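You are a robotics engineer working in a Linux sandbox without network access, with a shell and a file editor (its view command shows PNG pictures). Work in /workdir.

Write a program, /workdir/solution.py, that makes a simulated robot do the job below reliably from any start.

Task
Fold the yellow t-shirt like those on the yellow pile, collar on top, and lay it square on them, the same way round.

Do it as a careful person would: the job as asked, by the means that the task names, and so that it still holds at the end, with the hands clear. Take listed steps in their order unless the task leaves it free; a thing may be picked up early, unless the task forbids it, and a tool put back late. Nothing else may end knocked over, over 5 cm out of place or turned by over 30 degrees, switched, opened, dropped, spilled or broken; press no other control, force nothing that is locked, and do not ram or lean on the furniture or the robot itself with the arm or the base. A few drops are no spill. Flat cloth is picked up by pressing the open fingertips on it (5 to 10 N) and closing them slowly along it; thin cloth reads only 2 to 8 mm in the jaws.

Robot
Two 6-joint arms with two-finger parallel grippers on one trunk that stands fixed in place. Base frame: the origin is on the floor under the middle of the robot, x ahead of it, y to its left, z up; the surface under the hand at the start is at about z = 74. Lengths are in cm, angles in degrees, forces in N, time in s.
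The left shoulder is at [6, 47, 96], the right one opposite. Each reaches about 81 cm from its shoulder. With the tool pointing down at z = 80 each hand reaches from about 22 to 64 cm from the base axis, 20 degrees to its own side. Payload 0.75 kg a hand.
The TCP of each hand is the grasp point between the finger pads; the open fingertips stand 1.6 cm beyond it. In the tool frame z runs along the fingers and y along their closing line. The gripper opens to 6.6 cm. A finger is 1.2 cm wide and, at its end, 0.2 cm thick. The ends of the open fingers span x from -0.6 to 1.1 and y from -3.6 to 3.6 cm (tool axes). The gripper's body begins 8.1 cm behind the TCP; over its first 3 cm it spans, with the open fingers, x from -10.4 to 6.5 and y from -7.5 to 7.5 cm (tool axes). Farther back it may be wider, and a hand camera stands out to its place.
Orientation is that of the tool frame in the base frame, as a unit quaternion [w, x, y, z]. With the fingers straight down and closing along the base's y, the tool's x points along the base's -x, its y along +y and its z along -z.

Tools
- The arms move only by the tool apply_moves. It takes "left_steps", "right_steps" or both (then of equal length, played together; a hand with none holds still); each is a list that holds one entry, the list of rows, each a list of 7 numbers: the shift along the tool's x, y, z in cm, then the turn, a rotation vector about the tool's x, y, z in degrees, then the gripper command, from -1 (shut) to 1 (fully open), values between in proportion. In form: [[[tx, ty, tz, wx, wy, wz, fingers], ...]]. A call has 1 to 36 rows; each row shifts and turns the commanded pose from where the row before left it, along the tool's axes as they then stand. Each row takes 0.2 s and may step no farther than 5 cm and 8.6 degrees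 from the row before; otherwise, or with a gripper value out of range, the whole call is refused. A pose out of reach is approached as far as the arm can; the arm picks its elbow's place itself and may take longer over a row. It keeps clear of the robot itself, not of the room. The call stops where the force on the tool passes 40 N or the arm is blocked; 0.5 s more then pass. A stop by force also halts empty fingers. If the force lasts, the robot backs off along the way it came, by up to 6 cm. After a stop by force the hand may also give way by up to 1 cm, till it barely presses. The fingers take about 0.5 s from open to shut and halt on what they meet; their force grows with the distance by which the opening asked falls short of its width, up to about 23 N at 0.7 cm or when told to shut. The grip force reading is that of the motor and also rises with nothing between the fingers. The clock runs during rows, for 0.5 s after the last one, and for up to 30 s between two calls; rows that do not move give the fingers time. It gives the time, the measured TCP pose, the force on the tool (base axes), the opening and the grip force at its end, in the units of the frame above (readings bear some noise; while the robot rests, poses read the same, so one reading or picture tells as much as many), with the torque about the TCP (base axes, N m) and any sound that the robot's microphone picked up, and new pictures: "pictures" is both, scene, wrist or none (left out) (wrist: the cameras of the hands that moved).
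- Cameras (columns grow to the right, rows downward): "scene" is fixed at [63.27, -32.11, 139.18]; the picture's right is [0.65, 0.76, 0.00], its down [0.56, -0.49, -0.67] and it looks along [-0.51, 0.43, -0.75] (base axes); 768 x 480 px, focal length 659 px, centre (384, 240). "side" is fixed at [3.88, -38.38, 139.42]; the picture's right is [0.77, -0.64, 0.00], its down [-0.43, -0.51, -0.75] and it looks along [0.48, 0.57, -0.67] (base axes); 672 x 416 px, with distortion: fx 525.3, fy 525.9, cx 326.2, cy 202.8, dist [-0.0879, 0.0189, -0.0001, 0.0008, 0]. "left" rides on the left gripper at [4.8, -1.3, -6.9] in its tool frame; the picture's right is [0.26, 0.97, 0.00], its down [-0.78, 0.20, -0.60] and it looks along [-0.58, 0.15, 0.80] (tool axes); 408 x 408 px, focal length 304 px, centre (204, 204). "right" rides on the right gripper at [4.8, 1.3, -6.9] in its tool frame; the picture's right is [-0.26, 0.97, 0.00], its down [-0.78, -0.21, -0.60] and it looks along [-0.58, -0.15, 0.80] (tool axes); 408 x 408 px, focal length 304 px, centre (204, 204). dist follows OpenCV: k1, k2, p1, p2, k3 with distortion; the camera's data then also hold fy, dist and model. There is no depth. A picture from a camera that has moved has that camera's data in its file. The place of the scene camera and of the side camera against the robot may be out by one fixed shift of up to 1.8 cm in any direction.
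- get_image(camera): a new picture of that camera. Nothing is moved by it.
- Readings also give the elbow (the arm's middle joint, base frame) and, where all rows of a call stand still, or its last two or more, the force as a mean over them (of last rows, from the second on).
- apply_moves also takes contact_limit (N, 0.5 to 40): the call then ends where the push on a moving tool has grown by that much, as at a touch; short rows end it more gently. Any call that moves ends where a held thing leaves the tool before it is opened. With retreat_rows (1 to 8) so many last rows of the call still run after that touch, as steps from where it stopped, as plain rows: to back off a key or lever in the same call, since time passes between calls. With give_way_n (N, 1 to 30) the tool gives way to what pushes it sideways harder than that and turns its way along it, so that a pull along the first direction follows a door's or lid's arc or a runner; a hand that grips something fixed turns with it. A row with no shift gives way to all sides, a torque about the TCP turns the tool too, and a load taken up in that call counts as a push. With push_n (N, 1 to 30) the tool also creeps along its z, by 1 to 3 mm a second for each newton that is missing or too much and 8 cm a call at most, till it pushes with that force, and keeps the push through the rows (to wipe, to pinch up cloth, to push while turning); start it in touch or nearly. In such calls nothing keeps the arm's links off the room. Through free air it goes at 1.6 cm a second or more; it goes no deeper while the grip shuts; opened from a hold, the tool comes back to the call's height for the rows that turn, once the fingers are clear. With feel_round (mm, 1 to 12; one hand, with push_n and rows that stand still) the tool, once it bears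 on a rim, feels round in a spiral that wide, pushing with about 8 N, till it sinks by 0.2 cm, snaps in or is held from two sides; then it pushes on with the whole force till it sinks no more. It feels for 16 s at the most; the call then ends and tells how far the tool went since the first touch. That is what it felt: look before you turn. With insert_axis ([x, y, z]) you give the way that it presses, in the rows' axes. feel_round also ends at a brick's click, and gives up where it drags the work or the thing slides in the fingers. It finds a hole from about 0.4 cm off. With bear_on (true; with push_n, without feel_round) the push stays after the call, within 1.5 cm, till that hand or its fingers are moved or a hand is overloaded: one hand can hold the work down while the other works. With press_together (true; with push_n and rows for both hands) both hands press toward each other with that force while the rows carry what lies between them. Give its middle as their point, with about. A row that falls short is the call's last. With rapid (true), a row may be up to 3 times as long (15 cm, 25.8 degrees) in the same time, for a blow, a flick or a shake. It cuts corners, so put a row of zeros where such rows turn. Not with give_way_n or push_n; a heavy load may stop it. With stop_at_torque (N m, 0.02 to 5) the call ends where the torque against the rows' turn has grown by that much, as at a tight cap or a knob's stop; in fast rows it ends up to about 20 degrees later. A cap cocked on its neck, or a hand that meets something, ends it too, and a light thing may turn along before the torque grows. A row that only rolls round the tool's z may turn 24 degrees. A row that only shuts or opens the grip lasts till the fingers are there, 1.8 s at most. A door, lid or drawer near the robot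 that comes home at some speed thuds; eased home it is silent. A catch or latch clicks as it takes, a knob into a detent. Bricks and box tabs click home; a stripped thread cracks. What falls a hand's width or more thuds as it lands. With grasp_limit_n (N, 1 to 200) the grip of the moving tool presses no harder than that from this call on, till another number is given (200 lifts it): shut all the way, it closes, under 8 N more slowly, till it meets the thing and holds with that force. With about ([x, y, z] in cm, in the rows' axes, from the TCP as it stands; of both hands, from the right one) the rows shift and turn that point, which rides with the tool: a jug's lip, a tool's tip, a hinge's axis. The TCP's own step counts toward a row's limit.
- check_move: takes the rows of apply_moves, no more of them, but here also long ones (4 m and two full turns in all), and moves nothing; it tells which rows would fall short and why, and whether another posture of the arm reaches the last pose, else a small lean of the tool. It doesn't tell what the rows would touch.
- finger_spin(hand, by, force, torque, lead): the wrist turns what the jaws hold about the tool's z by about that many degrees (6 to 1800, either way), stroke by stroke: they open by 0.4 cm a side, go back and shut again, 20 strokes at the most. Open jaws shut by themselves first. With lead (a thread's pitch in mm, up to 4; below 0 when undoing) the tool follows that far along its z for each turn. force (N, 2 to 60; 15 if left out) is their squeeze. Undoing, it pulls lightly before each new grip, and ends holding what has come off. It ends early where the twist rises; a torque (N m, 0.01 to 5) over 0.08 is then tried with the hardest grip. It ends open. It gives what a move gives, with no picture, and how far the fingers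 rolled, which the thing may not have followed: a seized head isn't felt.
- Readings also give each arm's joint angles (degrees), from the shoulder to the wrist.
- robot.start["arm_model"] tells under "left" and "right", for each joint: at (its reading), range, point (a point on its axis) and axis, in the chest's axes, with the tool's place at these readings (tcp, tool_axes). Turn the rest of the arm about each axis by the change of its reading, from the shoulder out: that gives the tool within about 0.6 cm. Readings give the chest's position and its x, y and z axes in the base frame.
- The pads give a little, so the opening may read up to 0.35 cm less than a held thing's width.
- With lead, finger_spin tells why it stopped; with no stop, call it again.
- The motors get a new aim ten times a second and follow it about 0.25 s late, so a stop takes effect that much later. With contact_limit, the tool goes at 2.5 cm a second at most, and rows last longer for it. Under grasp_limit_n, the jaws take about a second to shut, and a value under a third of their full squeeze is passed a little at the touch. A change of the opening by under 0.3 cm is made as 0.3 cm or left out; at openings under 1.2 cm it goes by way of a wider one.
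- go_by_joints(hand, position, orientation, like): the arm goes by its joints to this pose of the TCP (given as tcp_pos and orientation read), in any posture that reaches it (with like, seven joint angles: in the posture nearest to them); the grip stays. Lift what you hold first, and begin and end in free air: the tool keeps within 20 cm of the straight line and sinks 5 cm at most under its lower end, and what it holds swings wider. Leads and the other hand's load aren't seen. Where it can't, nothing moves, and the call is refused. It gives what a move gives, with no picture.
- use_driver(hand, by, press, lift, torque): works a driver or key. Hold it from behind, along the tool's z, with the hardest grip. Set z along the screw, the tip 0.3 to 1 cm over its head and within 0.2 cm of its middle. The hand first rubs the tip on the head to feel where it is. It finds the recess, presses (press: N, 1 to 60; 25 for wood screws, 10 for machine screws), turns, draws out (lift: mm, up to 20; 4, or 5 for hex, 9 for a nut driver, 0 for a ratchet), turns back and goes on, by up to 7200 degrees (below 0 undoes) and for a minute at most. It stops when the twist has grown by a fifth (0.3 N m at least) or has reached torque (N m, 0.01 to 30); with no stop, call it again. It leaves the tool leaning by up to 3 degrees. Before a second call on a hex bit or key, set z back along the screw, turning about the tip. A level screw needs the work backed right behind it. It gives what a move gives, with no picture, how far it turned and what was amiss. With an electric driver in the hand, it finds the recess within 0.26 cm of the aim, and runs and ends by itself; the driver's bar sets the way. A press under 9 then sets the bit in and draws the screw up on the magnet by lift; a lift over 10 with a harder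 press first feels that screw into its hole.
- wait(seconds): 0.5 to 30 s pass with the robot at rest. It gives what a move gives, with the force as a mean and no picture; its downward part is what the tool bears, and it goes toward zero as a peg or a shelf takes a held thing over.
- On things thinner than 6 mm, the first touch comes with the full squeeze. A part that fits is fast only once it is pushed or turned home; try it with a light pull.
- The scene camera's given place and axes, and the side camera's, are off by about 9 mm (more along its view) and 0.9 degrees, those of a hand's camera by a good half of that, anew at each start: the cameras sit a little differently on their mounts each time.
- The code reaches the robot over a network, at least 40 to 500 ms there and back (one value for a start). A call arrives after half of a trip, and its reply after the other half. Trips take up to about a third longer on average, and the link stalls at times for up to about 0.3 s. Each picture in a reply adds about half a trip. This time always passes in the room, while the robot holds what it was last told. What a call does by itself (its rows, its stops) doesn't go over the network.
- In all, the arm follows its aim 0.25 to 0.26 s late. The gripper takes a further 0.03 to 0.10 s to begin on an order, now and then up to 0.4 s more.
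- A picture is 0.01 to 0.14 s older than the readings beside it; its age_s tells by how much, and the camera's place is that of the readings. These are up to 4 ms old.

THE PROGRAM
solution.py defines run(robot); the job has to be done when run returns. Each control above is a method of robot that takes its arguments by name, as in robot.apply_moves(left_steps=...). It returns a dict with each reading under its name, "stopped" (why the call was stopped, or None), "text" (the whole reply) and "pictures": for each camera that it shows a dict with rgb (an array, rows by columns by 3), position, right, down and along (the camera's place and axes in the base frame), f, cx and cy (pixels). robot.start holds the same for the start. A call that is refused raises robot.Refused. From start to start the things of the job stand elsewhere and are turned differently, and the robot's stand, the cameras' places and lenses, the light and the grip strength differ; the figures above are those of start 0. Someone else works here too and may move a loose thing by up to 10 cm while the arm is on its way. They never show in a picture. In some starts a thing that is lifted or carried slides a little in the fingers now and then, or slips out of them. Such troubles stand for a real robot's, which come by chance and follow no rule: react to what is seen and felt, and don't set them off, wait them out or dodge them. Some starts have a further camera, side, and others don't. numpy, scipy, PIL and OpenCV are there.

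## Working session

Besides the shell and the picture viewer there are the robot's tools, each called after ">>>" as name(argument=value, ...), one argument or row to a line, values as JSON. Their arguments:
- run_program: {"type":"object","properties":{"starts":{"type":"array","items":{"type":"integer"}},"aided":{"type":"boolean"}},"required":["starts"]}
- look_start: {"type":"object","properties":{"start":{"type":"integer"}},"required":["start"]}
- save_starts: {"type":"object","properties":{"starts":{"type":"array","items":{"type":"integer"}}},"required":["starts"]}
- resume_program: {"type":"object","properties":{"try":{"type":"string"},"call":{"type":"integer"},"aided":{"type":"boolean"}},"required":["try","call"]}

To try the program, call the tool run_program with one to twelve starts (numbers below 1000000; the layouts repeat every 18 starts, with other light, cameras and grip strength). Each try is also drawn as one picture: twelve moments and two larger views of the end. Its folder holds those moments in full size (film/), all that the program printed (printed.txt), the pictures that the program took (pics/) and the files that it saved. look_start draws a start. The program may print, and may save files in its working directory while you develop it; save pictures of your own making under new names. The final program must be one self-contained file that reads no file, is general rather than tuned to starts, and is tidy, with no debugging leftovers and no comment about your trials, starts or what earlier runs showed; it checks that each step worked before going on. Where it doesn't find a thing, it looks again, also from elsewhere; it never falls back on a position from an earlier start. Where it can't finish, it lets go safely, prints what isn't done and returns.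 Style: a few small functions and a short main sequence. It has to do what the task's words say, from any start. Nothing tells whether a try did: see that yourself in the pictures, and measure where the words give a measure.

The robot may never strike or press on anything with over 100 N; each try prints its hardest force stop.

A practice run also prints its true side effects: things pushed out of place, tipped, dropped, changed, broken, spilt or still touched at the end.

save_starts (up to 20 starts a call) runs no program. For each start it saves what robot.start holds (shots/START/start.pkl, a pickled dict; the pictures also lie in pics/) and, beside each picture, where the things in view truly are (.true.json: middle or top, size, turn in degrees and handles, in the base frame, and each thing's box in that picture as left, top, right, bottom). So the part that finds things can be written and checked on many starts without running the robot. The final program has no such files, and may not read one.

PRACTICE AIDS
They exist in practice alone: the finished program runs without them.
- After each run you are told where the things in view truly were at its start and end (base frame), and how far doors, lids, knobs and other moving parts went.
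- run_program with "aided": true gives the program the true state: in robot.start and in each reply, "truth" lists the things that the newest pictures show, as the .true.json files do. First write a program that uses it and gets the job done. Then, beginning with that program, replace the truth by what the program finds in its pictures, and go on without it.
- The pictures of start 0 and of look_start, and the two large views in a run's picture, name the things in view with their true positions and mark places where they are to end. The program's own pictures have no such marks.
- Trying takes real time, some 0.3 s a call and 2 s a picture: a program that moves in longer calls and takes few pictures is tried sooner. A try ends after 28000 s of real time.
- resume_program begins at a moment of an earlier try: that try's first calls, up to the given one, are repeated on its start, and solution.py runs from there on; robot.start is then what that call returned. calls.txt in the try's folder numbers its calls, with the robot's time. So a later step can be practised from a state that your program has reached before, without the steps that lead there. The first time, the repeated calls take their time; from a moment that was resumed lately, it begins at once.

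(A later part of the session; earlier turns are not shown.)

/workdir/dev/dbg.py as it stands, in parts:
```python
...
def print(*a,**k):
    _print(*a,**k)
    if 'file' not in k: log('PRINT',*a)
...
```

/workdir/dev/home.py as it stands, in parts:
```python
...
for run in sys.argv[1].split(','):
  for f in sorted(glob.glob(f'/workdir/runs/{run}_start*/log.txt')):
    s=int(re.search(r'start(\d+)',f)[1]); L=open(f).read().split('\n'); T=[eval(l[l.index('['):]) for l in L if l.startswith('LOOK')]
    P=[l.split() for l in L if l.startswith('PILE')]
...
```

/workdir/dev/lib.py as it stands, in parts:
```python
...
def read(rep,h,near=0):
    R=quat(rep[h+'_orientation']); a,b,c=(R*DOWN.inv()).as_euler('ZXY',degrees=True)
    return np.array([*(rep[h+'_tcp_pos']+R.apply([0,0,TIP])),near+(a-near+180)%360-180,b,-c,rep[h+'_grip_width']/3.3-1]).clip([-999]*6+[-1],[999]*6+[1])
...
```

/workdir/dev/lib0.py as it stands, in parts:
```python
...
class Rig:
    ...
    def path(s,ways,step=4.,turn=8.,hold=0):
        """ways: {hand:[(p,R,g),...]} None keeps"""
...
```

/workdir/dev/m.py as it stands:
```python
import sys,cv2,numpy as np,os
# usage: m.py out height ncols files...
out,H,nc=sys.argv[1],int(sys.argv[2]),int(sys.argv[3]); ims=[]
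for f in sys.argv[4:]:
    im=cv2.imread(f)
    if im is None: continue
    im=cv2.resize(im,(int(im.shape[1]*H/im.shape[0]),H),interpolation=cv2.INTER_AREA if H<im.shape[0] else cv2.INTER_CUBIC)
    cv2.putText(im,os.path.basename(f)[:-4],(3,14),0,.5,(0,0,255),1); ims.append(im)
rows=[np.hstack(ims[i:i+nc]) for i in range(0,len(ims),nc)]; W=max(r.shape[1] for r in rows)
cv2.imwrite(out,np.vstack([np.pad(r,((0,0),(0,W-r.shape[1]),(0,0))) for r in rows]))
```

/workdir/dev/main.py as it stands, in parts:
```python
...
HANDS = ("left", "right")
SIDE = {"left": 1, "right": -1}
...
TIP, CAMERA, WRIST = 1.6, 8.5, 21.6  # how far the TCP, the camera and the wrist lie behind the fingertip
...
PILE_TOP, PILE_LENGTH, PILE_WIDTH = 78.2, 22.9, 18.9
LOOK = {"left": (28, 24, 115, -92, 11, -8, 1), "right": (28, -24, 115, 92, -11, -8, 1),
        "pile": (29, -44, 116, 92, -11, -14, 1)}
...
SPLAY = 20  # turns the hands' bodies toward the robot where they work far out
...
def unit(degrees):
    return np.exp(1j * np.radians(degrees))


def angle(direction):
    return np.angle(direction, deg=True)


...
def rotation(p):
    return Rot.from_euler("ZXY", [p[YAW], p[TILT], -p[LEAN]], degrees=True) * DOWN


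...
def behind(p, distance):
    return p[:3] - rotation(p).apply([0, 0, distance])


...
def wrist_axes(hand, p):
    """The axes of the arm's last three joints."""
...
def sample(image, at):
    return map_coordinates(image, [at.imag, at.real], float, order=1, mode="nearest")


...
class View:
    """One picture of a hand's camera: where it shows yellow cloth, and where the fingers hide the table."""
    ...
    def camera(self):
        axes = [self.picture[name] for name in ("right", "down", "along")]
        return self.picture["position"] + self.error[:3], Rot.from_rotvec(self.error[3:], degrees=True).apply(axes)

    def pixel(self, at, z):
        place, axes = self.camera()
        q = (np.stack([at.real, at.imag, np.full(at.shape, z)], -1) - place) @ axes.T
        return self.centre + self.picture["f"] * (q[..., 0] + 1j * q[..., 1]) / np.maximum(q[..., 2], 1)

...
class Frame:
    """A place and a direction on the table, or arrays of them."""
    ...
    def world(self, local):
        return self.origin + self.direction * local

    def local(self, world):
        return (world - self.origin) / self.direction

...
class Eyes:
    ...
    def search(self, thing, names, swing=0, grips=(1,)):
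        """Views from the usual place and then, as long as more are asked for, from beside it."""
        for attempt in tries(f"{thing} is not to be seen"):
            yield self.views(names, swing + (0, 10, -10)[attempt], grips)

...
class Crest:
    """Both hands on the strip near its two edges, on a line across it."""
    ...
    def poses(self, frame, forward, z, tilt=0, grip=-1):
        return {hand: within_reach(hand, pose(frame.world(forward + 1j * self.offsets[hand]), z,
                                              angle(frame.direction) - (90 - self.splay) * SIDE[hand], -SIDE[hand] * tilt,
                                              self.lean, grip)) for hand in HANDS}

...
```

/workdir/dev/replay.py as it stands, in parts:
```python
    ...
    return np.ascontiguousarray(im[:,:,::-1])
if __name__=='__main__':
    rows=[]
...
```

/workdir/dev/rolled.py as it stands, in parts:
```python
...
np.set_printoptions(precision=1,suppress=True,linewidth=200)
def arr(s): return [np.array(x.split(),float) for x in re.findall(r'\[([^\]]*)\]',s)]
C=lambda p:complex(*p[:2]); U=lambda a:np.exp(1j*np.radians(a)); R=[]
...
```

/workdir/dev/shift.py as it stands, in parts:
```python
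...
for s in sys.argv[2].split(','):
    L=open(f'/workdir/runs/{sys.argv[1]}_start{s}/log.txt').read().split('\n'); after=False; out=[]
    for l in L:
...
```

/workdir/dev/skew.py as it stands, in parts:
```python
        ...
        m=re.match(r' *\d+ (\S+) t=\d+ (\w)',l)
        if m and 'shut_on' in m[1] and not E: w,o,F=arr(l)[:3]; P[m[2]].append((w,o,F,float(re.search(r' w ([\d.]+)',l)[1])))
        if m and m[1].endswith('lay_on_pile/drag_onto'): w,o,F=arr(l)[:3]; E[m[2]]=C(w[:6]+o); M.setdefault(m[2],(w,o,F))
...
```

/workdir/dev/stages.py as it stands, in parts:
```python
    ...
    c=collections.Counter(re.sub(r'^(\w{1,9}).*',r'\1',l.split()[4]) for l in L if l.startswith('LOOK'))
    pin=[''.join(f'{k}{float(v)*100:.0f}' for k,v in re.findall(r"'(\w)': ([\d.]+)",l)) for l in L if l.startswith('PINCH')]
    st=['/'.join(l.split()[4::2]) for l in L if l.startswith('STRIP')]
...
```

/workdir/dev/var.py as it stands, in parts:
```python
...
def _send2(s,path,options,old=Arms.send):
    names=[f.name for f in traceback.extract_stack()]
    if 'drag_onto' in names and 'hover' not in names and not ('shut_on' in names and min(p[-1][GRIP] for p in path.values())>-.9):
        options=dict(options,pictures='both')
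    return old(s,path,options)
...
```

```bash
cd /workdir && cat > dev/decomp.py <<'EOF'
# decomp.py run: snapshots of the last fold, in the frame of the pile as the program saw it
import re,glob,sys,numpy as np
def arr(s): return [np.array(x.split(),float) for x in re.findall(r'\[([^\]]*)\]',s)]
C=lambda p:complex(*p[:2]); U=lambda a:np.exp(1j*np.radians(a)); F=lambda c:f'{c.real:5.1f}{c.imag:+5.1f}'
for f in sorted(glob.glob(f'/workdir/runs/{sys.argv[1]}_start*/log.txt'),key=lambda f:int(re.search(r'start(\d+)',f)[1])):
    L=open(f).read().split('\n'); i=[k for k,l in enumerate(L) if 'drag_onto' in l]
    if not i: continue
    P=[l for l in L[:i[0]] if l.startswith('PILE')][-1].split(); O,a=complex(P[2]),float(P[3]); g=lambda p:(C(p)-O)/U(a)
    S=[eval(l[l.index('['):]) for l in L if l.startswith('SNAP')]; St=[l for l in L[:i[0]] if l.startswith('STRIP')][-1].split()
    pl=lambda s:' '.join(F(g(e[0]))+f'/{e[1]+90-a:3.0f}' for e in s if not isinstance(e[1],list)); nk=lambda s:' '.join(F(g(e[0])) for e in s if isinstance(e[1],list))
    print(re.search(r'start(\d+)',f)[1],f'pile {F(O)} {a:4.0f} strip {St[2]:>5s} L{St[4]} w{St[6]} neck',' >'.join(nk(s) for s in S[-5:-1]),'\n     pile',pl(S[-5]),' -> ',pl(S[-3]),' -> ',pl(S[-1]))
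EOF
python3 dev/decomp.py 037; cd runs/037_start143/pics; python3 /workdir/dev/m.py /tmp/a.png 330 4 123_left.png 123_right.png 124_left.png 124_right.png 125_left.png 125_right.png 126_left.png 126_right.png
```

```text
126 pile  30.8 -1.0    2 strip   3.4 L31.5 w15.8 neck  46.5 +2.9 > 37.2 +1.9 > 13.0 +1.1 > 10.8 +0.4 
     pile   1.1 +0.2/ -0   1.0 -0.1/ -0  ->   -1.1 +0.1/ -2   0.7 -0.1/ -0  ->   -1.1 +0.1/ -2   0.7 -0.1/ -0
131 pile  33.4 +0.0   -2 strip  -0.9 L28.3 w16.0 neck  43.2 -1.0 > 34.6 -2.1 > 14.0 -3.0 > 10.5 -2.6 
     pile   0.8 -0.1/ -1   0.6 -1.0/ -3  ->    0.1 -0.1/ -1   0.5 -1.0/ -3  ->    0.1 -0.1/ -1   0.5 -1.0/ -3
137 pile  33.9 -1.5    4 strip   0.0 L29.0 w16.0 neck  43.6 +1.6 > 34.8 +1.4 > 13.2 +4.0 > 10.9 +4.5 
     pile   0.3 +0.7/ -0   0.6 +0.4/ -1  ->    0.3 +0.7/ -0   0.6 +0.4/ -1  ->    0.3 +0.7/ -0   0.6 +0.4/ -1
143 pile  34.2 +0.7   10 strip  -1.1 L28.1 w16.0 neck  42.7 -7.0 > 34.4 -4.4 > 13.0 +2.6 >  9.8 +2.1 
     pile  -0.1 +0.2/ -4   0.3 -0.6/ -6  ->   -2.8 -0.0/ -2   0.1 -0.5/ -6  ->   -2.8 -0.0/ -2   0.1 -0.5/ -6
144 pile  31.8 -0.3    0 strip  -1.0 L30.6 w16.3 neck  45.4 +3.1 > 36.8 +3.7 > 14.3 +2.9 > 11.3 +2.9 
     pile   1.2 +1.0/ -0   1.0 +0.7/ -0  ->    1.2 +1.0/ -0   1.0 +0.7/ -0  ->    1.2 +1.0/ -0   1.0 +0.7/ -0
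145 pile  33.7 -0.7   14 strip   1.6 L30.9 w15.8 neck  44.8 -9.4 > 34.2 -7.4 > 12.3 +0.6 >  9.7 +0.7 
     pile  -0.3 -0.0/ -4   0.1 -0.4/ -8  ->   -0.3 -0.0/ -4   0.1 -0.4/ -8  ->   -0.3 -0.0/ -4   0.1 -0.4/ -8
146 pile  31.4 -1.0    3 strip   1.3 L31.5 w16.0 neck  46.8 +0.4 > 37.5 +0.2 > 14.4 +1.5 > 11.5 +1.8 
     pile   1.0 +0.4/ -2   1.0 -0.0/ -1  ->    1.0 +0.4/ -2   1.0 -0.0/ -1  ->    0.9 +0.4/ -2   1.0 -0.0/ -1
147 pile  32.4 +2.7   -5 strip  -8.0 L30.4 w15.3 neck  45.5 +1.0 > 35.1 +2.4 > 13.8 +3.2 > 11.4 +2.9 
     pile   0.5 +0.8/ -1   0.8 -0.0/ -1  ->    0.5 +0.8/ -1   0.8 -0.0/ -1  ->    0.5 +0.8/ -1   0.8 -0.0/ -1
148 pile  30.2 +1.1   -4 strip  -3.1 L32.5 w15.8 neck  48.1 +0.6 > 37.8 +1.6 > 14.3 +1.3 > 11.0 +1.8 
     pile   1.7 +0.1/  2  -0.5 -0.6/  2  ->    1.7 +0.1/  2  -0.5 -0.6/  2  ->   -0.5 -0.6/  2   1.7 +0.1/  2
149 pile  33.4 -0.1   -6 strip  -1.4 L29.3 w16.6 neck  44.4 +4.2 > 34.0 +3.6 > 13.9 -0.1 > 11.1 +0.6 
     pile   0.1 +0.7/  2   0.1 +0.0/  2  ->    0.1 +0.7/  2   0.1 +0.0/  2  ->    0.1 +0.7/  2   0.1 +0.0/  2
150 pile  34.5 -0.7    9 strip   1.8 L27.5 w16.1 neck  42.1 -2.1 > 32.9 -1.7 > 13.7 +2.9 > 10.4 +3.2 
     pile  -0.2 +0.4/ -4  -0.1 +0.3/ -6  ->   -1.3 +0.4/ -4  -0.1 +0.3/ -6  ->   -1.3 +0.4/ -4  -0.1 +0.3/ -6
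151 pile  32.9 -1.7    2 strip   0.0 L29.3 w17.0 neck  44.7 +0.9 > 36.6 +0.6 > 14.4 +2.4 > 12.5 +3.3 
     pile   1.4 +0.6/  1   1.5 +0.2/  1  ->    1.4 +0.6/  1   1.5 +0.2/  1  ->    1.4 +0.6/  1   1.5 +0.2/  1
```

View /tmp/a.png

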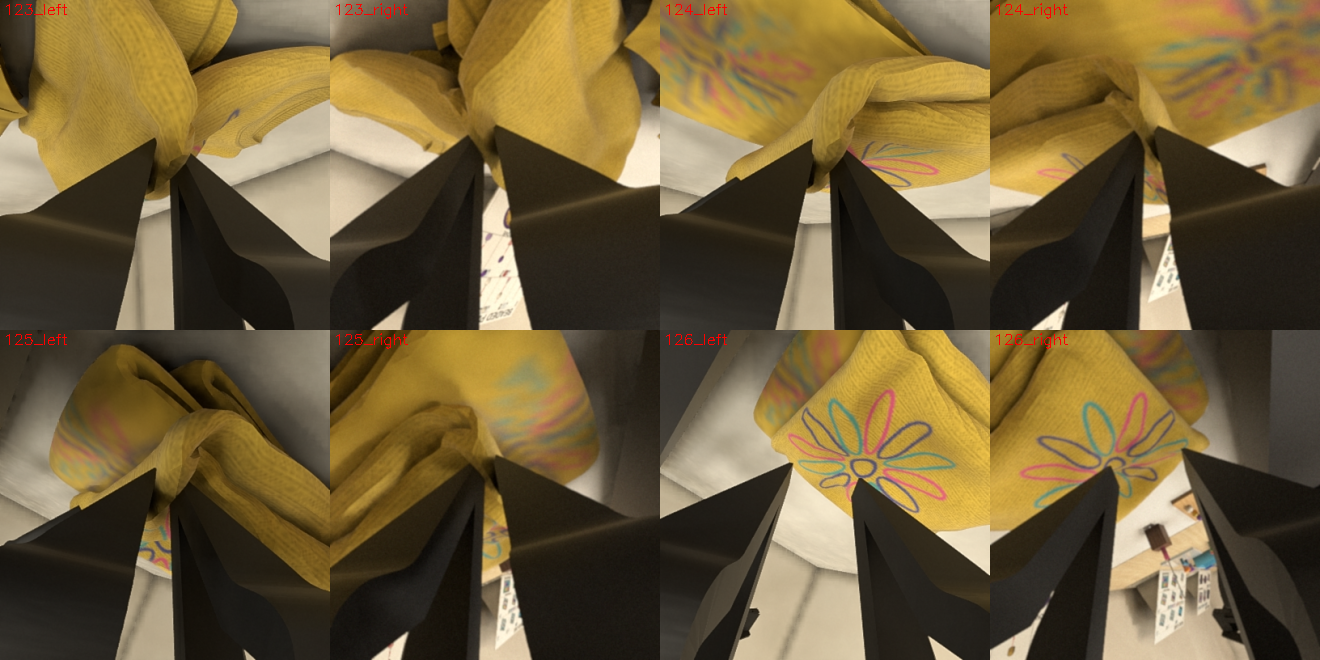

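```bash
cd /workdir && cat > dev/lat2.py <<'EOF'
# lat2.py runs: neck and hem lateral errors against the pinch widths of the last fold (frame: hands' last poses)
import re,glob,sys,numpy as np
def arr(s): return [np.array(x.split(),float) for x in re.findall(r'\[([^\]]*)\]',s)]
C=lambda p:complex(*p[:2]); U=lambda a:np.exp(1j*np.radians(a)); R=[]
for run in sys.argv[1].split(','):
  for f in glob.glob(f'/workdir/runs/{run}_start*/log.txt'):
    L=open(f).read().split('\n'); i=[k for k,l in enumerate(L) if 'drag_onto' in l]
    rel=[k for k in i if 'release' in L[k]]
    if not rel: continue
    def neck(ls): return [n for l in ls if l.startswith('LOOK') for n in eval(l[l.index('['):]) if n[0]=='neck']
    a=neck(L[:i[0]])[-1]; b=neck(L[i[0]:])[0]
    last=[arr(l) for l in L[:rel[0]] if 'drag_onto' in l][-2:]; tl,tr=[C(x[0][:6]+x[1]) for x in last]; d=(tl-tr)/abs(tl-tr)/1j; g=lambda p:(C(p)-(tl+tr)/2)/d
    k0=[k for k,l in enumerate(L[:i[0]]) if l.startswith('STRIP')][-1]; pins=[re.findall(r"'(\w)': ([\d.]+)",l) for l in L[k0:rel[0]] if l.startswith('PINCH')]
    S=L[k0].split(); P=[l for l in L[:i[0]] if l.startswith('PILE')][-1].split()
    pin=[arr(l) for l in L[:i[0]] if 'shut_on' in l and l.split()[3]=='l'][-1],[arr(l) for l in L[:i[0]] if 'shut_on' in l and l.split()[3]=='r'][-1]
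    pl,pr=[C(x[0][:6]+x[1]) for x in pin]; sk=np.angle((pl-pr)/1j/U(float(S[2])),deg=True)
    w=[x for x in re.findall(r' w ([\d.]+)',' '.join([l for l in L[:rel[0]] if 'drag_onto' in l][-2:]))]
    R.append((g(b[1]).imag,f"{run} {re.search(r'start(\d+)',f)[1]:>3} neck {g(b[1]).real:.1f} {g(b[1]).imag:+.1f} hem {(g(b[3][0])+g(b[3][1])).imag/2:+.1f} sk {sk:+.0f} turn {float(P[3])-float(S[2]):+3.0f} L {S[4]} w {S[6]} "+' '.join('/'.join(h+x for h,x in p) for p in pins)+' > '+'/'.join(w)))
for r in sorted(R): print(r[1])
EOF
python3 dev/lat2.py 034,035,037
```

```text
034 102 neck 20.4 -2.1 hem +1.7 sk -0 turn  +8 L 27.0 w 14.7 l0.71/r0.86 > 0.7/0.72
037 131 neck 19.6 -1.9 hem +1.7 sk -2 turn  -1 L 28.3 w 16.0 l0.23/r0.6 l0.7 > 0.63/0.4
034  94 neck 19.8 -0.7 hem -0.3 sk +2 turn  +1 L 30.3 w 16.0 l0.68/r0.68 > 0.64/0.58
035 108 neck 20.5 -0.5 hem +1.3 sk +0 turn  -2 L 30.2 w 15.5 l0.47/r0.68 > 0.47/0.5
035 112 neck 18.4 -0.4 hem +3.6 sk +3 turn  +5 L 30.1 w 15.8 l0.71/r0.58 > 0.68/0.54
034  93 neck 19.9 -0.3 hem -3.9 sk +2 turn  -2 L 30.1 w 14.8 l0.63/r0.69 > 0.46/0.66
034 103 neck 19.2 -0.1 hem +1.1 sk +3 turn  +0 L 32.0 w 15.7 l0.47/r0.74 > 0.43/0.7
035 125 neck 19.9 -0.1 hem +3.4 sk +2 turn  +3 L 30.0 w 15.8 l1.29/r1.26 l0.61/r0.54 > 0.44/0.51
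037 149 neck 19.8 +0.2 hem +0.6 sk -1 turn  -4 L 29.3 w 16.6 l0.7/r0.62 l0.7/r0.54 > 0.68/0.51
034  90 neck 21.4 +0.2 hem -1.1 sk +0 turn  -2 L 29.8 w 15.5 l1.13/r0.78 l0.67/r0.49 > 0.64/0.46
035 113 neck 19.9 +0.2 hem +1.7 sk -1 turn  -6 L 28.3 w 16.4 l0.65/r0.44 > 0.63/0.42
035 115 neck 20.5 +0.3 hem +2.5 sk +3 turn  +5 L 30.8 w 17.8 l0.42/r0.61 > 0.39/0.46
037 126 neck 19.2 +0.4 hem -0.6 sk +4 turn  -2 L 31.5 w 15.8 l0.45/r0.77 > 0.45/0.73
037 145 neck 18.8 +0.6 hem +0.9 sk +0 turn +12 L 30.9 w 15.8 l0.68/r0.65 > 0.62/0.62
037 148 neck 20.0 +0.7 hem +1.4 sk -1 turn  -1 L 32.5 w 15.8 l0.66/r0.54 > 0.62/0.52
035 120 neck 20.3 +0.9 hem +1.0 sk -4 turn  +6 L 32.5 w 15.1 l0.72/r0.73 > 0.68/0.7
035 116 neck 19.7 +0.9 hem +1.5 sk -0 turn  +2 L 30.1 w 16.0 l0.77/r0.78 > 0.73/0.7
035 117 neck 19.5 +1.2 hem -0.2 sk +1 turn  +2 L 30.0 w 17.0 l0.78/r0.51 > 0.76/0.49
034  92 neck 19.8 +1.3 hem +1.2 sk +1 turn  +1 L 31.8 w 15.5 l1.13/r0.72 l0.66/r0.71 > 0.61/0.7
037 143 neck 18.1 +1.5 hem +0.6 sk +1 turn +11 L 28.1 w 16.0 l0.83/r0.62 > 0.73/0.57
037 146 neck 19.9 +1.7 hem +2.6 sk -2 turn  +1 L 31.5 w 16.0 l0.61/r0.55 > 0.58/0.32
035 123 neck 18.9 +1.8 hem +0.1 sk -1 turn  +1 L 29.3 w 16.0 l0.72/r0.75 > 0.69/0.72
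037 144 neck 19.6 +1.9 hem +1.5 sk +2 turn  +1 L 30.6 w 16.3 l0.78/r0.66 > 0.74/0.56
035 122 neck 20.3 +1.9 hem +3.1 sk +0 turn  +2 L 31.3 w 15.8 l0.72/r0.79 > 0.7/0.74
034  91 neck 19.4 +1.9 hem +0.6 sk -2 turn  +7 L 30.0 w 16.0 l0.72/r0.64 > 0.68/0.48
034  98 neck 20.9 +2.0 hem +0.2 sk -1 turn  +5 L 29.1 w 16.5 l0.65/r0.43 > 0.61/0.4
035 111 neck 19.0 +2.2 hem +2.5 sk -3 turn  +1 L 32.1 w 15.5 l0.61/r0.69 > 0.48/0.63
035 118 neck 20.9 +2.2 hem +2.2 sk +3 turn  +2 L 30.2 w 15.3 l0.76/r0.41 > 0.7/0.38
034  96 neck 17.9 +2.2 hem +2.1 sk -1 turn  +1 L 29.8 w 16.3 l0.67/r0.62 > 0.62/0.43
037 151 neck 20.9 +2.7 hem +9.7 sk +2 turn  +2 L 29.3 w 17.0 l0.75/r0.61 > 0.37/0.42
037 147 neck 19.9 +2.8 hem -2.1 sk -10 turn  +3 L 30.4 w 15.3 l0.67/r0.83 l0.64/r0.54 > 0.64/0.51
034 101 neck 18.7 +3.1 hem +3.6 sk -1 turn  +2 L 31.0 w 17.0 l0.75/r0.62 > 0.72/0.33
037 150 neck 18.8 +3.6 hem +0.5 sk +2 turn  +7 L 27.5 w 16.1 l0.69/r0.59 l0.69/r0.49 > 0.66/0.49
034 106 neck 19.5 +3.6 hem +3.4 sk -0 turn  +4 L 29.3 w 16.0 l0.7/r0.74 > 0.59/0.39
037 137 neck 19.4 +4.3 hem +4.0 sk +1 turn  +4 L 29.0 w 16.0 l0.45/r0.24 > 0.42/0.24
```

```bash
cd /workdir && cat dev/off.py; cat > dev/edge.py <<'EOF'
# edge.py run back : the pile's near edge in the hands' pictures at the end of the drag
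import sys,re,glob,json,numpy as np,cv2
sys.path.insert(0,'/workdir/dev'); import main as M
from main import *
def arr(s): return [np.array(x.split(),float) for x in re.findall(r'\[([^\]]*)\]',s)]
def load(f):
    j=json.load(open(f[:-4]+'.json')); d={k:np.array(j[k]) for k in('position','right','down','along')}; d.update(f=j['f'],cx=j['cx'],cy=j['cy'],rgb=cv2.imread(f)[:,:,::-1].copy()); return d
def cases(run,back):
  for f in sorted(glob.glob(f'/workdir/runs/{run}_start*/log.txt'),key=lambda f:int(re.search(r'start(\d+)',f)[1])):
    L=open(f).read().split('\n'); i=[k for k,l in enumerate(L) if 'drag_onto' in l]; D=f[:-8]
    if not i: continue
    P=[l for l in L[:i[0]] if l.startswith('PILE')][-1].split(); pile=Frame(complex(P[2]),unit(float(P[3])))
    E=arr([l for l in L if l.startswith('CALIB')][-1]); S=[eval(l[l.index('['):]) for l in L if l.startswith('SNAP')]
    top=[pile.local(complex(*e[0])) for e in S[-1] if not isinstance(e[1],list)]
    sc=sorted(glob.glob(D+'/pics/*_scene.png'))[-back]; rows=[l for l in L if 'drag_onto' in l][-2*back:][:2]; V={}; T={}
    for hand,e,l in zip(HANDS,E[1:],rows):
        p=arr(l)[0]; off=np.linalg.solve(wrist_axes(hand,np.array(LOOK[hand],float)).T,e[3:])
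        V[hand]=View(load(sc.replace('scene',hand)),np.r_[0,0,0,off@wrist_axes(hand,p)]); T[hand]=p
    yield re.search(r'start(\d+)',f)[1],pile,top,V,T
if __name__=='__main__':
    out=[]
    for s,pile,top,V,T in cases(sys.argv[1],int(sys.argv[2])):
        G=np.arange(0,-19,-.1)[:,None]+1j*np.arange(13,-13,-.1)[None,:]; ims=[]
        for hand,v in V.items():
            px=v.pixel(pile.world(G),PILE_TOP-.7); im=cv2.remap(v.picture['rgb'],px.real.astype('f'),px.imag.astype('f'),cv2.INTER_LINEAR); im=np.clip(im*1.3,0,255).astype(np.uint8)
            im[sample(v.hidden,px)>0]//=2; y=(sample(v.yellow,px)>.5).astype(np.uint8); cv2.drawContours(im,cv2.findContours(y,0,1)[0],-1,(255,0,0),1); ims.append(im[:,:150] if hand=='left' else im[:,110:])
        im=np.hstack(ims); r=int((11.45-top[0].real)*10); im[r,::4]=(0,0,255); cv2.putText(im,s,(2,14),0,.5,(255,255,255),2); out.append(im)
    out+=[out[0]*0]*(-len(out)%6); cv2.imwrite('/tmp/a.png',np.vstack([np.hstack(out[i:i+6]) for i in range(0,len(out),6)])[:,:,::-1])
EOF
python3 dev/edge.py 037 2
```

```text
import sys,json,glob,re,cv2,numpy as np,importlib.util,os
sp=importlib.util.spec_from_file_location('s','/workdir/solution.py'); m=importlib.util.module_from_spec(sp); sp.loader.exec_module(m)
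def pic(f):
    d=json.load(open(f[:-4]+'.json')); d={k:(np.array(v) if isinstance(v,list) else v) for k,v in d.items()}; d['rgb']=cv2.imread(f)[:,:,::-1].copy(); return d
def looks(run):
    "list of {name:picture} for wrist looks"
    out={}
    for f in sorted(glob.glob(f'/workdir/runs/{run}/pics/*_left.png')+glob.glob(f'/workdir/runs/{run}/pics/*_right.png'),key=os.path.basename):
        n=int(os.path.basename(f)[:3]); p=pic(f)
        if n==0: continue
        name='left' if f.endswith('left.png') else ('pile' if p['position'][1]<-38 else 'right')
        out.setdefault(n,{})[name]=p
    return list(out.values())
def calib(run):
    L=looks(run); P={**L[0],**L[1]}; V=[m.View(P[k],np.zeros(6)) for k in('pile','left','right')]; fit=m.calibrate(V)
    E=dict(zip(('pile','left','right'),[v.error for v in V])); return [V]+[[m.View(p,E[k]) for k,p in l.items()] for l in L[2:]],fit
```

View /tmp/a.png

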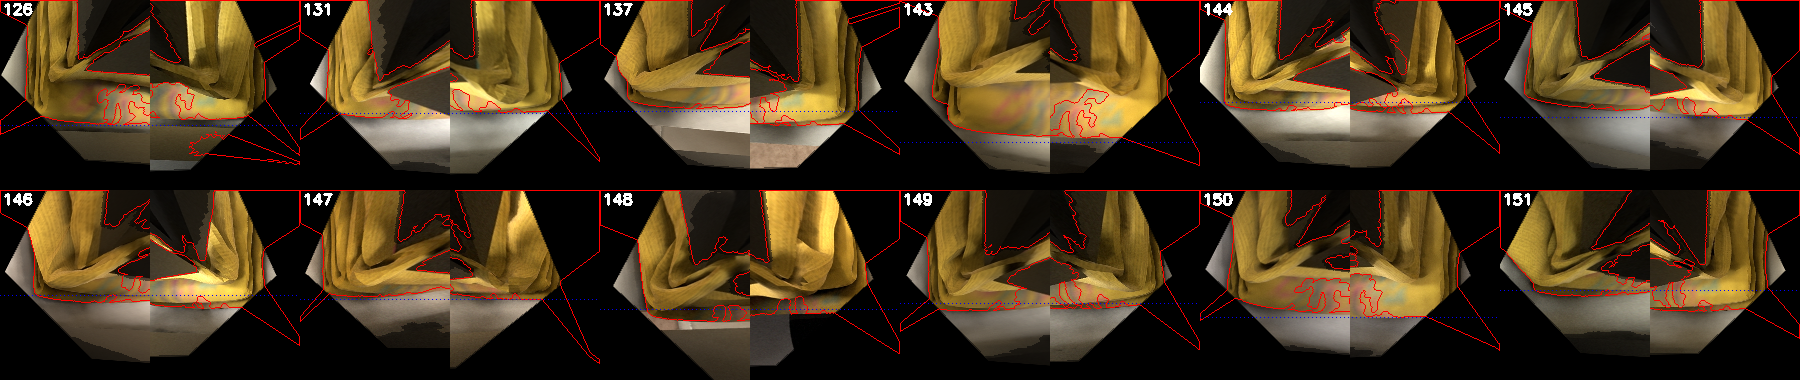

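```bash
cd /workdir && cat > dev/edge2.py <<'EOF'
import sys; sys.path.insert(0,'/workdir/dev')
from edge import *
def near_edge(view,pile,hand):
    local=np.arange(-8,-17,-.1)[:,None]+1j*SIDE[hand]*np.arange(1,7.1,.5)
    px=view.pixel(pile.world(local),PILE_TOP-.7)
    shown=sample(view.hidden,px)==0
    return local[np.cumsum((shown*(sample(view.yellow,px)-.3)).mean(1)).argmax(),0].real
R=[]
for s,pile,top,V,T in cases(sys.argv[1],2):
    L=open(f'/workdir/runs/{sys.argv[1]}_start{s}/log.txt').read().split('\n'); i=[k for k,l in enumerate(L) if 'drag_onto' in l]
    n=[n for l in L[i[0]:] if l.startswith('LOOK') for n in eval(l[l.index('['):]) if n[0]=='neck'][0]
    c=sorted((pile.local(complex(*p[:2]))-top[0] for p in n[5]),key=np.real); cr=(c[0].real+c[1].real)/2; nk=(pile.local(complex(*n[1][:2]))-top[0]).real
    e=[near_edge(V[h],pile,h) for h in HANDS]; tip=np.mean([pile.local(complex(*T[h][:2])).real for h in HANDS])
    R.append((int(s),*e,top[0].real-11.45,tip,tip-np.mean(e),cr,nk,cr-tip+np.mean(e),nk-tip+np.mean(e)))
R=np.array(R); np.set_printoptions(precision=1,suppress=True,linewidth=200); print('start eL eR true tip gap crease neck crease-gap neck-gap'); print(R); print(R.mean(0)); print(R.std(0))
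EOF
python3 dev/edge2.py 037
```

```text
start eL eR true tip gap crease neck crease-gap neck-gap
[[126.  -12.3 -11.8 -12.5  -8.7   3.3  -8.8  11.9 -12.2   8.6]
 [131.  -11.7 -11.1 -11.3  -9.    2.4 -10.2  10.4 -12.6   8. ]
 [137.  -10.8 -12.4 -11.1  -9.    2.6  -9.9  10.5 -12.5   7.9]
 [143.  -13.3 -13.7 -14.3  -8.8   4.7  -7.9  12.4 -12.7   7.7]
 [144.  -11.  -11.2 -10.2  -8.7   2.4 -10.5  10.1 -12.9   7.7]
 [145.  -10.8 -11.7 -11.8  11.1  22.4 -11.   10.1 -33.4 -12.3]
 [146.  -11.1 -11.7 -10.5  -8.9   2.5 -10.7  10.5 -13.2   7.9]
 [147.  -10.6 -10.9 -10.9  11.3  22.  -11.6  10.9 -33.6 -11.2]
 [148.  -13.  -12.3 -11.9  13.2  25.9 -11.   11.4 -36.9 -14.4]
 [149.  -12.  -11.7 -11.3  -8.9   3.  -10.6  11.  -13.6   8. ]
 [150.  -12.1 -12.6 -12.7  -9.1   3.3  -8.4  11.6 -11.7   8.4]
 [151.  -10.5 -12.  -10.   -8.8   2.4 -10.6  11.2 -13.    8.8]]
[143.1 -11.6 -11.9 -11.6  -3.7   8.1 -10.1  11.  -18.2   2.9]
[7.5 0.9 0.7 1.1 9.  8.9 1.1 0.7 9.5 9. ]
```

```bash
cd /workdir && python3 dev/replay.py 037 151,146,147; grep -n "shut_on\|PINCH\|PROF\|STRIP" runs/037_start151/log.txt | sed -n 7,40p | cut -c1-200
```

```text
49:PROF 48.4+21.2j -90.0 u -1.5 41.8 lo [-13.6 -13.1 -12.6 -12.6 -12.4 -12.1 -11.9 -11.6] hi [12.9 18.9 15.9  8.4 10.6 11.4 11.6 -1.9]
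56: 22 fold_side/pinch/shut_on t=61 l [ 51.5  18.1  74.9 -84.1  -1.4  12.7   0. ] off [ 0.1 -0.1 -0.5  0.5  0.1  0.3] F [-3.3  2.2 10.9] w 3.26 
57: 22 fold_side/pinch/shut_on t=61 r [ 52.9 -19.2  74.8  97.1  -3.5   9.7   0. ] off [-0.2  0.  -1.  -0.4  0.5  0.4] F [-5.9 -2.9 10.7] w 3.32 
58: 23 fold_side/pinch/shut_on t=63 l [ 51.5  18.   74.4 -83.5  -1.3  13.   -1. ] off [ 0.  -0.   0.   0.   0.  -0.2] F [-0.6  0.5  3.9] w 1.6 ERR stopped in row 4 (right hand): the held thing left th
59: 23 fold_side/pinch/shut_on t=63 r [ 52.7 -19.2  73.8  96.7  -3.   10.1  -1. ] off [-0.  0.  0.  0.  0.  0.] F [-1.1 -1.5  4.8] w 1.77 ERR stopped in row 4 (right hand): the held thing left the too
60:PINCH {'l': 1.6, 'r': 1.77}
61: 24 fold_side/pinch/shut_on t=69 l [ 51.6  17.9  74.4 -83.5  -1.3  12.9  -1. ] off [ 0.4 -0.2 -0.   0.3  0.8  0.6] F [-4.7  2.2  8.1] w 0.24 
62: 24 fold_side/pinch/shut_on t=69 r [ 52.7 -19.1  73.8  96.7  -3.   10.1  -1. ] off [ 0.1  0.1  0.  -0.  -0.3  0.2] F [-5.4 -2.8  9.3] w 0.29 
63:PINCH {'l': 0.24, 'r': 0.29}
73:PROF 45.7+21.2j -90.0 u -1.5 42.0 lo [-10.   -9.5  -9.   -9.   -8.7  -8.   -7.5  -7.2] hi [ 7.8  8.3  8.5  9.   9.5  9.5  9.  -0.5]
75:STRIP 44.6+21.7j 93.3 L 41.5 w 17.8
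94:PROF 69.8+0.3j 180.0 u -1.5 41.0 lo [-8.7 -8.5 -8.5 -8.7 -8.5 -8.2 -8.   0. ] hi [7.8 8.3 8.3 8.8 9.  9.  8.8 0. ]
96:STRIP 70.2+0.9j 1.8 L 40.8 w 17.3
114:PROF 79.0-0.6j 180.0 u -1.5 40.2 lo [-7.9 -8.4 -8.9 -9.4 -9.1 -8.6 -8.6  0. ] hi [9.9 8.9 8.4 8.6 9.1 8.6 8.4 0. ]
116:STRIP 79.5+0.1j 1.2 L 40.0 w 17.8
121: 47 take/pinch/shut_on t=128 l [ 48.4   6.3  75.5 -87.7  -1.8  24.9   0.6] off [-0.  -0.1 -0.8 -0.6  0.1  0.3] F [-3.2  2.9 10.7] w 5.08 
122: 47 take/pinch/shut_on t=128 r [49.3 -7.7 75.4 93.6 -4.3 22.4  0.6] off [ 0.   0.1 -1.6 -0.3 -0.3  0. ] F [-5.6 -6.4 14.1] w 5.03 
123: 48 take/pinch/shut_on t=137 l [ 48.4   6.2  74.7 -88.3  -1.7  25.2  -1. ] off [ 0.5 -0.  -0.   0.6  0.4  0.4] F [-1.   0.2 11.1] w 0.66 
124: 48 take/pinch/shut_on t=137 r [49.3 -7.6 73.8 93.3 -4.6 22.4 -1. ] off [ 0.5  0.2  0.1 -0.3 -0.8  0.5] F [-2.1 -1.3 10.6] w 0.29 
125:PINCH {'l': 0.66, 'r': 0.29}
139:PROF 76.8-0.1j 180.0 u -1.5 30.2 lo [ -8.3  -8.3  -8.3  -8.1 -12.8   1.2   0.    0. ] hi [9.2 8.7 8.7 8.7 9.4 8.4 0.  0. ]
141:STRIP 77.2-0.2j -0.0 L 30.8 w 17.0
197:STRIP 77.3-0.3j 0.0 L 29.3 w 17.0
202: 94 take/pinch/shut_on t=227 l [ 56.7   5.9  75.5 -69.2  -1.8  35.8   0.6] off [ 0.2 -0.3 -0.5  0.5 -0.9 -0.4] F [-4.7  4.4 10.3] w 5.12 
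203: 94 take/pinch/shut_on t=227 r [57.3 -6.8 75.5 71.9 -5.5 28.8  0.6] off [-0.1  0.2 -1.4 -0.7  0.3 -0. ] F [-5.  -3.5  9.7] w 5.2 
204: 95 take/pinch/shut_on t=236 l [ 56.8   5.7  75.  -68.8  -2.7  35.4  -1. ] off [ 0.2 -0.4  0.1 -0.5  0.5  0.6] F [-3.2  1.7 10.4] w 0.75 
205: 95 take/pinch/shut_on t=236 r [57.2 -6.6 74.1 71.2 -5.1 28.8 -1. ] off [ 0.2  0.4 -0.   0.5 -0.5  0.5] F [0.2 1.3 9.6] w 0.61 
207:PINCH {'l': 0.75, 'r': 0.61}
```

View /tmp/a.png

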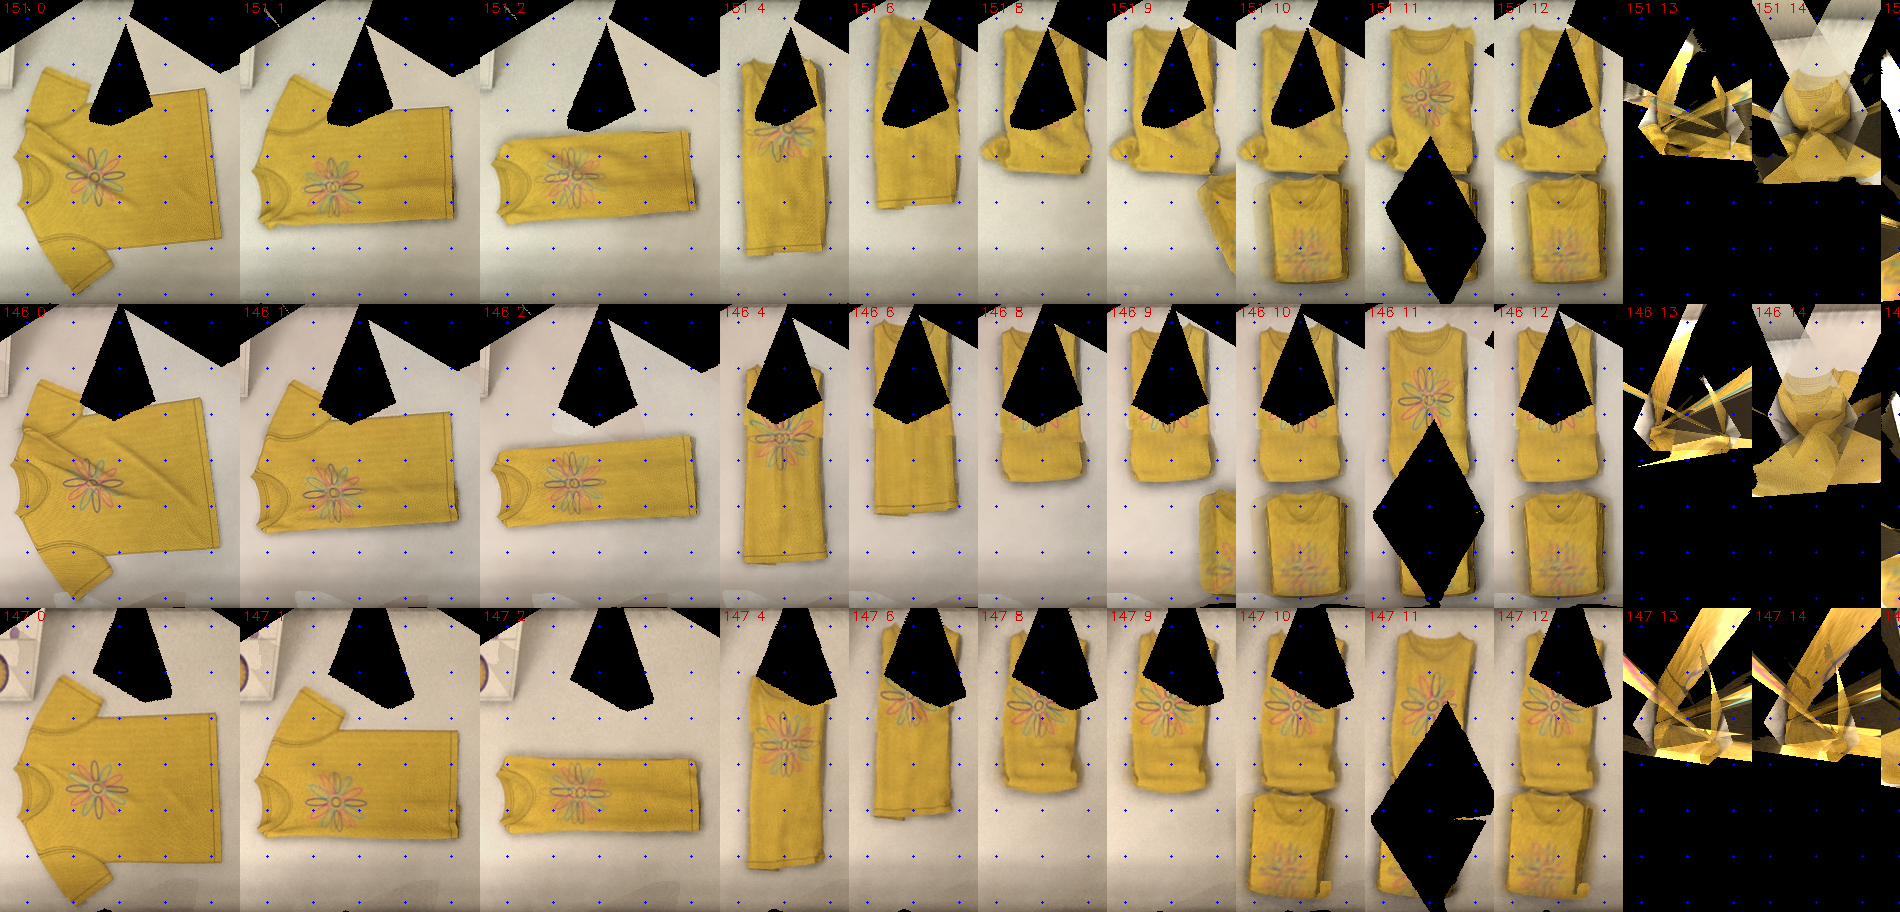

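```bash
cd /workdir && cat > dev/snaps.py <<'EOF'
# snaps.py run starts n : the last n scene snapshots, cropped round the hands
import sys,glob,json,cv2,numpy as np
rows=[]
for s in sys.argv[2].split(','):
    fs=sorted(glob.glob(f'/workdir/runs/{sys.argv[1]}_start{s}/pics/*_scene.png'))[-int(sys.argv[3]):]; ims=[]
    for k,f in enumerate(fs):
        j=json.load(open(f[:-4]+'.json')); c=np.array([[56,48,34,33,33][-len(fs):][k],0,79])-j['position']; z=c@j['along']; x,y=j['cx']+j['f']*(c@j['right'])/z,j['cy']+j['f']*(c@j['down'])/z
        S=300/(36*j['f']/z); o=cv2.warpAffine(cv2.imread(f),np.array([[S,0,170-S*x],[0,S,135-S*y]]),(340,270),flags=cv2.INTER_CUBIC); cv2.putText(o,s,(2,14),0,.5,(0,0,255),2); ims.append(o)
    rows.append(np.hstack(ims))
cv2.imwrite('/tmp/a.png',np.vstack(rows))
EOF
python3 dev/snaps.py 037 146,137,143,150 5
```

```text
(no output)
```

View /tmp/a.png

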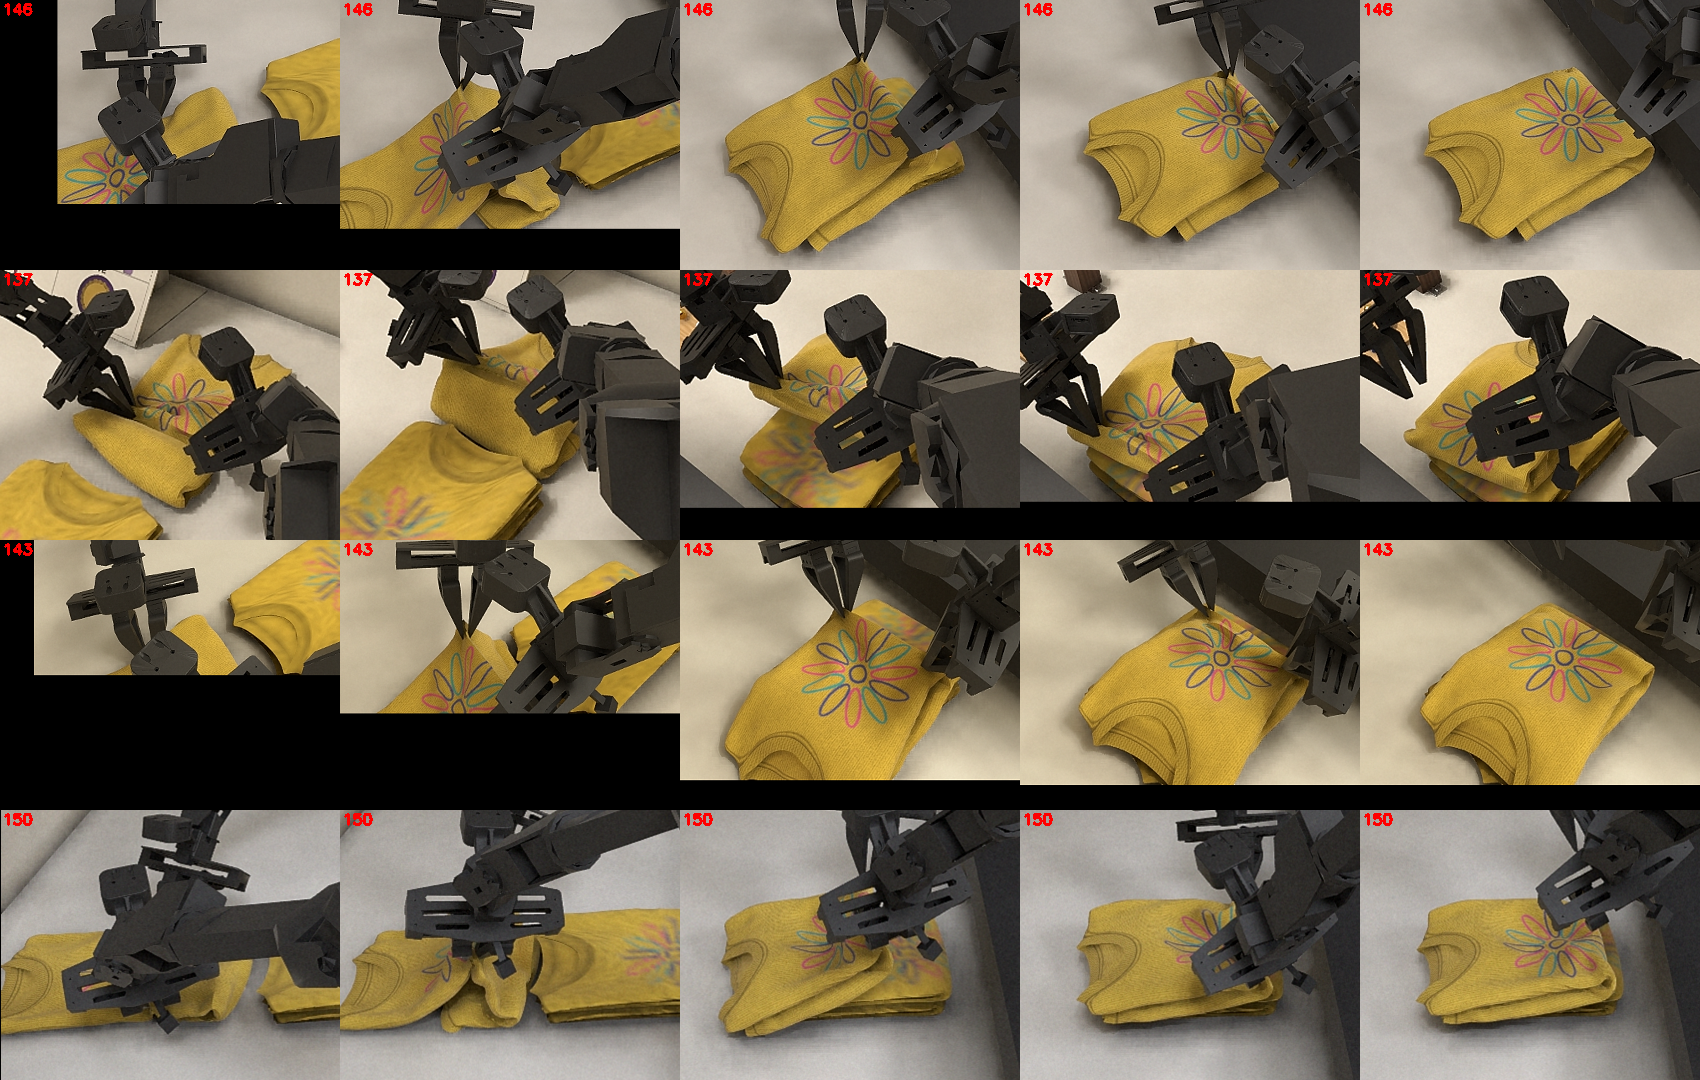

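```bash
cd /workdir && cat > /tmp/vis.py <<'EOF'
import sys; sys.path.insert(0,'/workdir/dev')
from main import *
cam={'left':([4.8,-1.3,-6.9],[[.26,.97,0],[-.78,.2,-.6],[-.58,.15,.8]]),'right':([4.8,1.3,-6.9],[[-.26,.97,0],[-.78,-.21,-.6],[-.58,-.15,.8]])}
c=Crest(None,6.1,SPLAY); c.lean=33; pile=Frame(32.5+0j,1)
for pt in [(-8.9,2.4,14),(-3,7,0),(-3,7,14),(-5,5,8),(-5,5,14),(-6,4.3,7),(-6,4.3,14),(-6.5,4,0),(-7,3.5,10),(-7,3.5,14)]:
    P=c.poses(pile,pt[0],PILE_TOP+pt[1]-.5,pt[2]); p=P['left']; R=rotation(p); o=behind(p,TIP)+R.apply(cam['left'][0]); A=R.apply(cam['left'][1])
    u=np.arange(0,-25,-.1); res=[]
    for v in (1,3,5,7):
        w=pile.world(u+1j*v); q=(np.c_[w.real,w.imag,0*u+77.5]-o)@A.T; ok=(abs(q[:,:2]/q[:,2:])*304<200).all(1); res.append(round(u[ok].min(),1))
    print(pt,'cam',(o-[32.5,0,0]).round(1),res)
EOF
python3 /tmp/vis.py
```

```text
(-8.9, 2.4, 14) cam [-12.   14.2  84.8] [np.float64(-16.9), np.float64(-16.9), np.float64(-14.9), np.float64(-13.0)]
(-3, 7, 0) cam [-7.2 13.8 89.2] [np.float64(-10.1), np.float64(-7.5), np.float64(-4.9), np.float64(-2.3)]
(-3, 7, 14) cam [-6.1 14.2 89.4] [np.float64(-9.2), np.float64(-7.3), np.float64(-5.4), np.float64(-3.4)]
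(-5, 5, 8) cam [-8.6 14.  87.4] [np.float64(-13.3), np.float64(-11.2), np.float64(-9.0), np.float64(-6.9)]
(-5, 5, 14) cam [-8.1 14.2 87.4] [np.float64(-12.8), np.float64(-10.9), np.float64(-9.0), np.float64(-7.0)]
(-6, 4.3, 7) cam [-9.7 14.  86.6] [np.float64(-14.0), np.float64(-12.9), np.float64(-10.7), np.float64(-8.5)]
(-6, 4.3, 14) cam [-9.1 14.2 86.7] [np.float64(-14.4), np.float64(-12.4), np.float64(-10.5), np.float64(-8.6)]
(-6.5, 4, 0) cam [-10.7  13.8  86.2] [np.float64(-13.5), np.float64(-13.5), np.float64(-11.9), np.float64(-9.3)]
(-7, 3.5, 10) cam [-10.4  14.1  85.9] [np.float64(-15.1), np.float64(-14.4), np.float64(-12.3), np.float64(-10.2)]
(-7, 3.5, 14) cam [-10.1  14.2  85.9] [np.float64(-15.7), np.float64(-14.1), np.float64(-12.2), np.float64(-10.2)]
```

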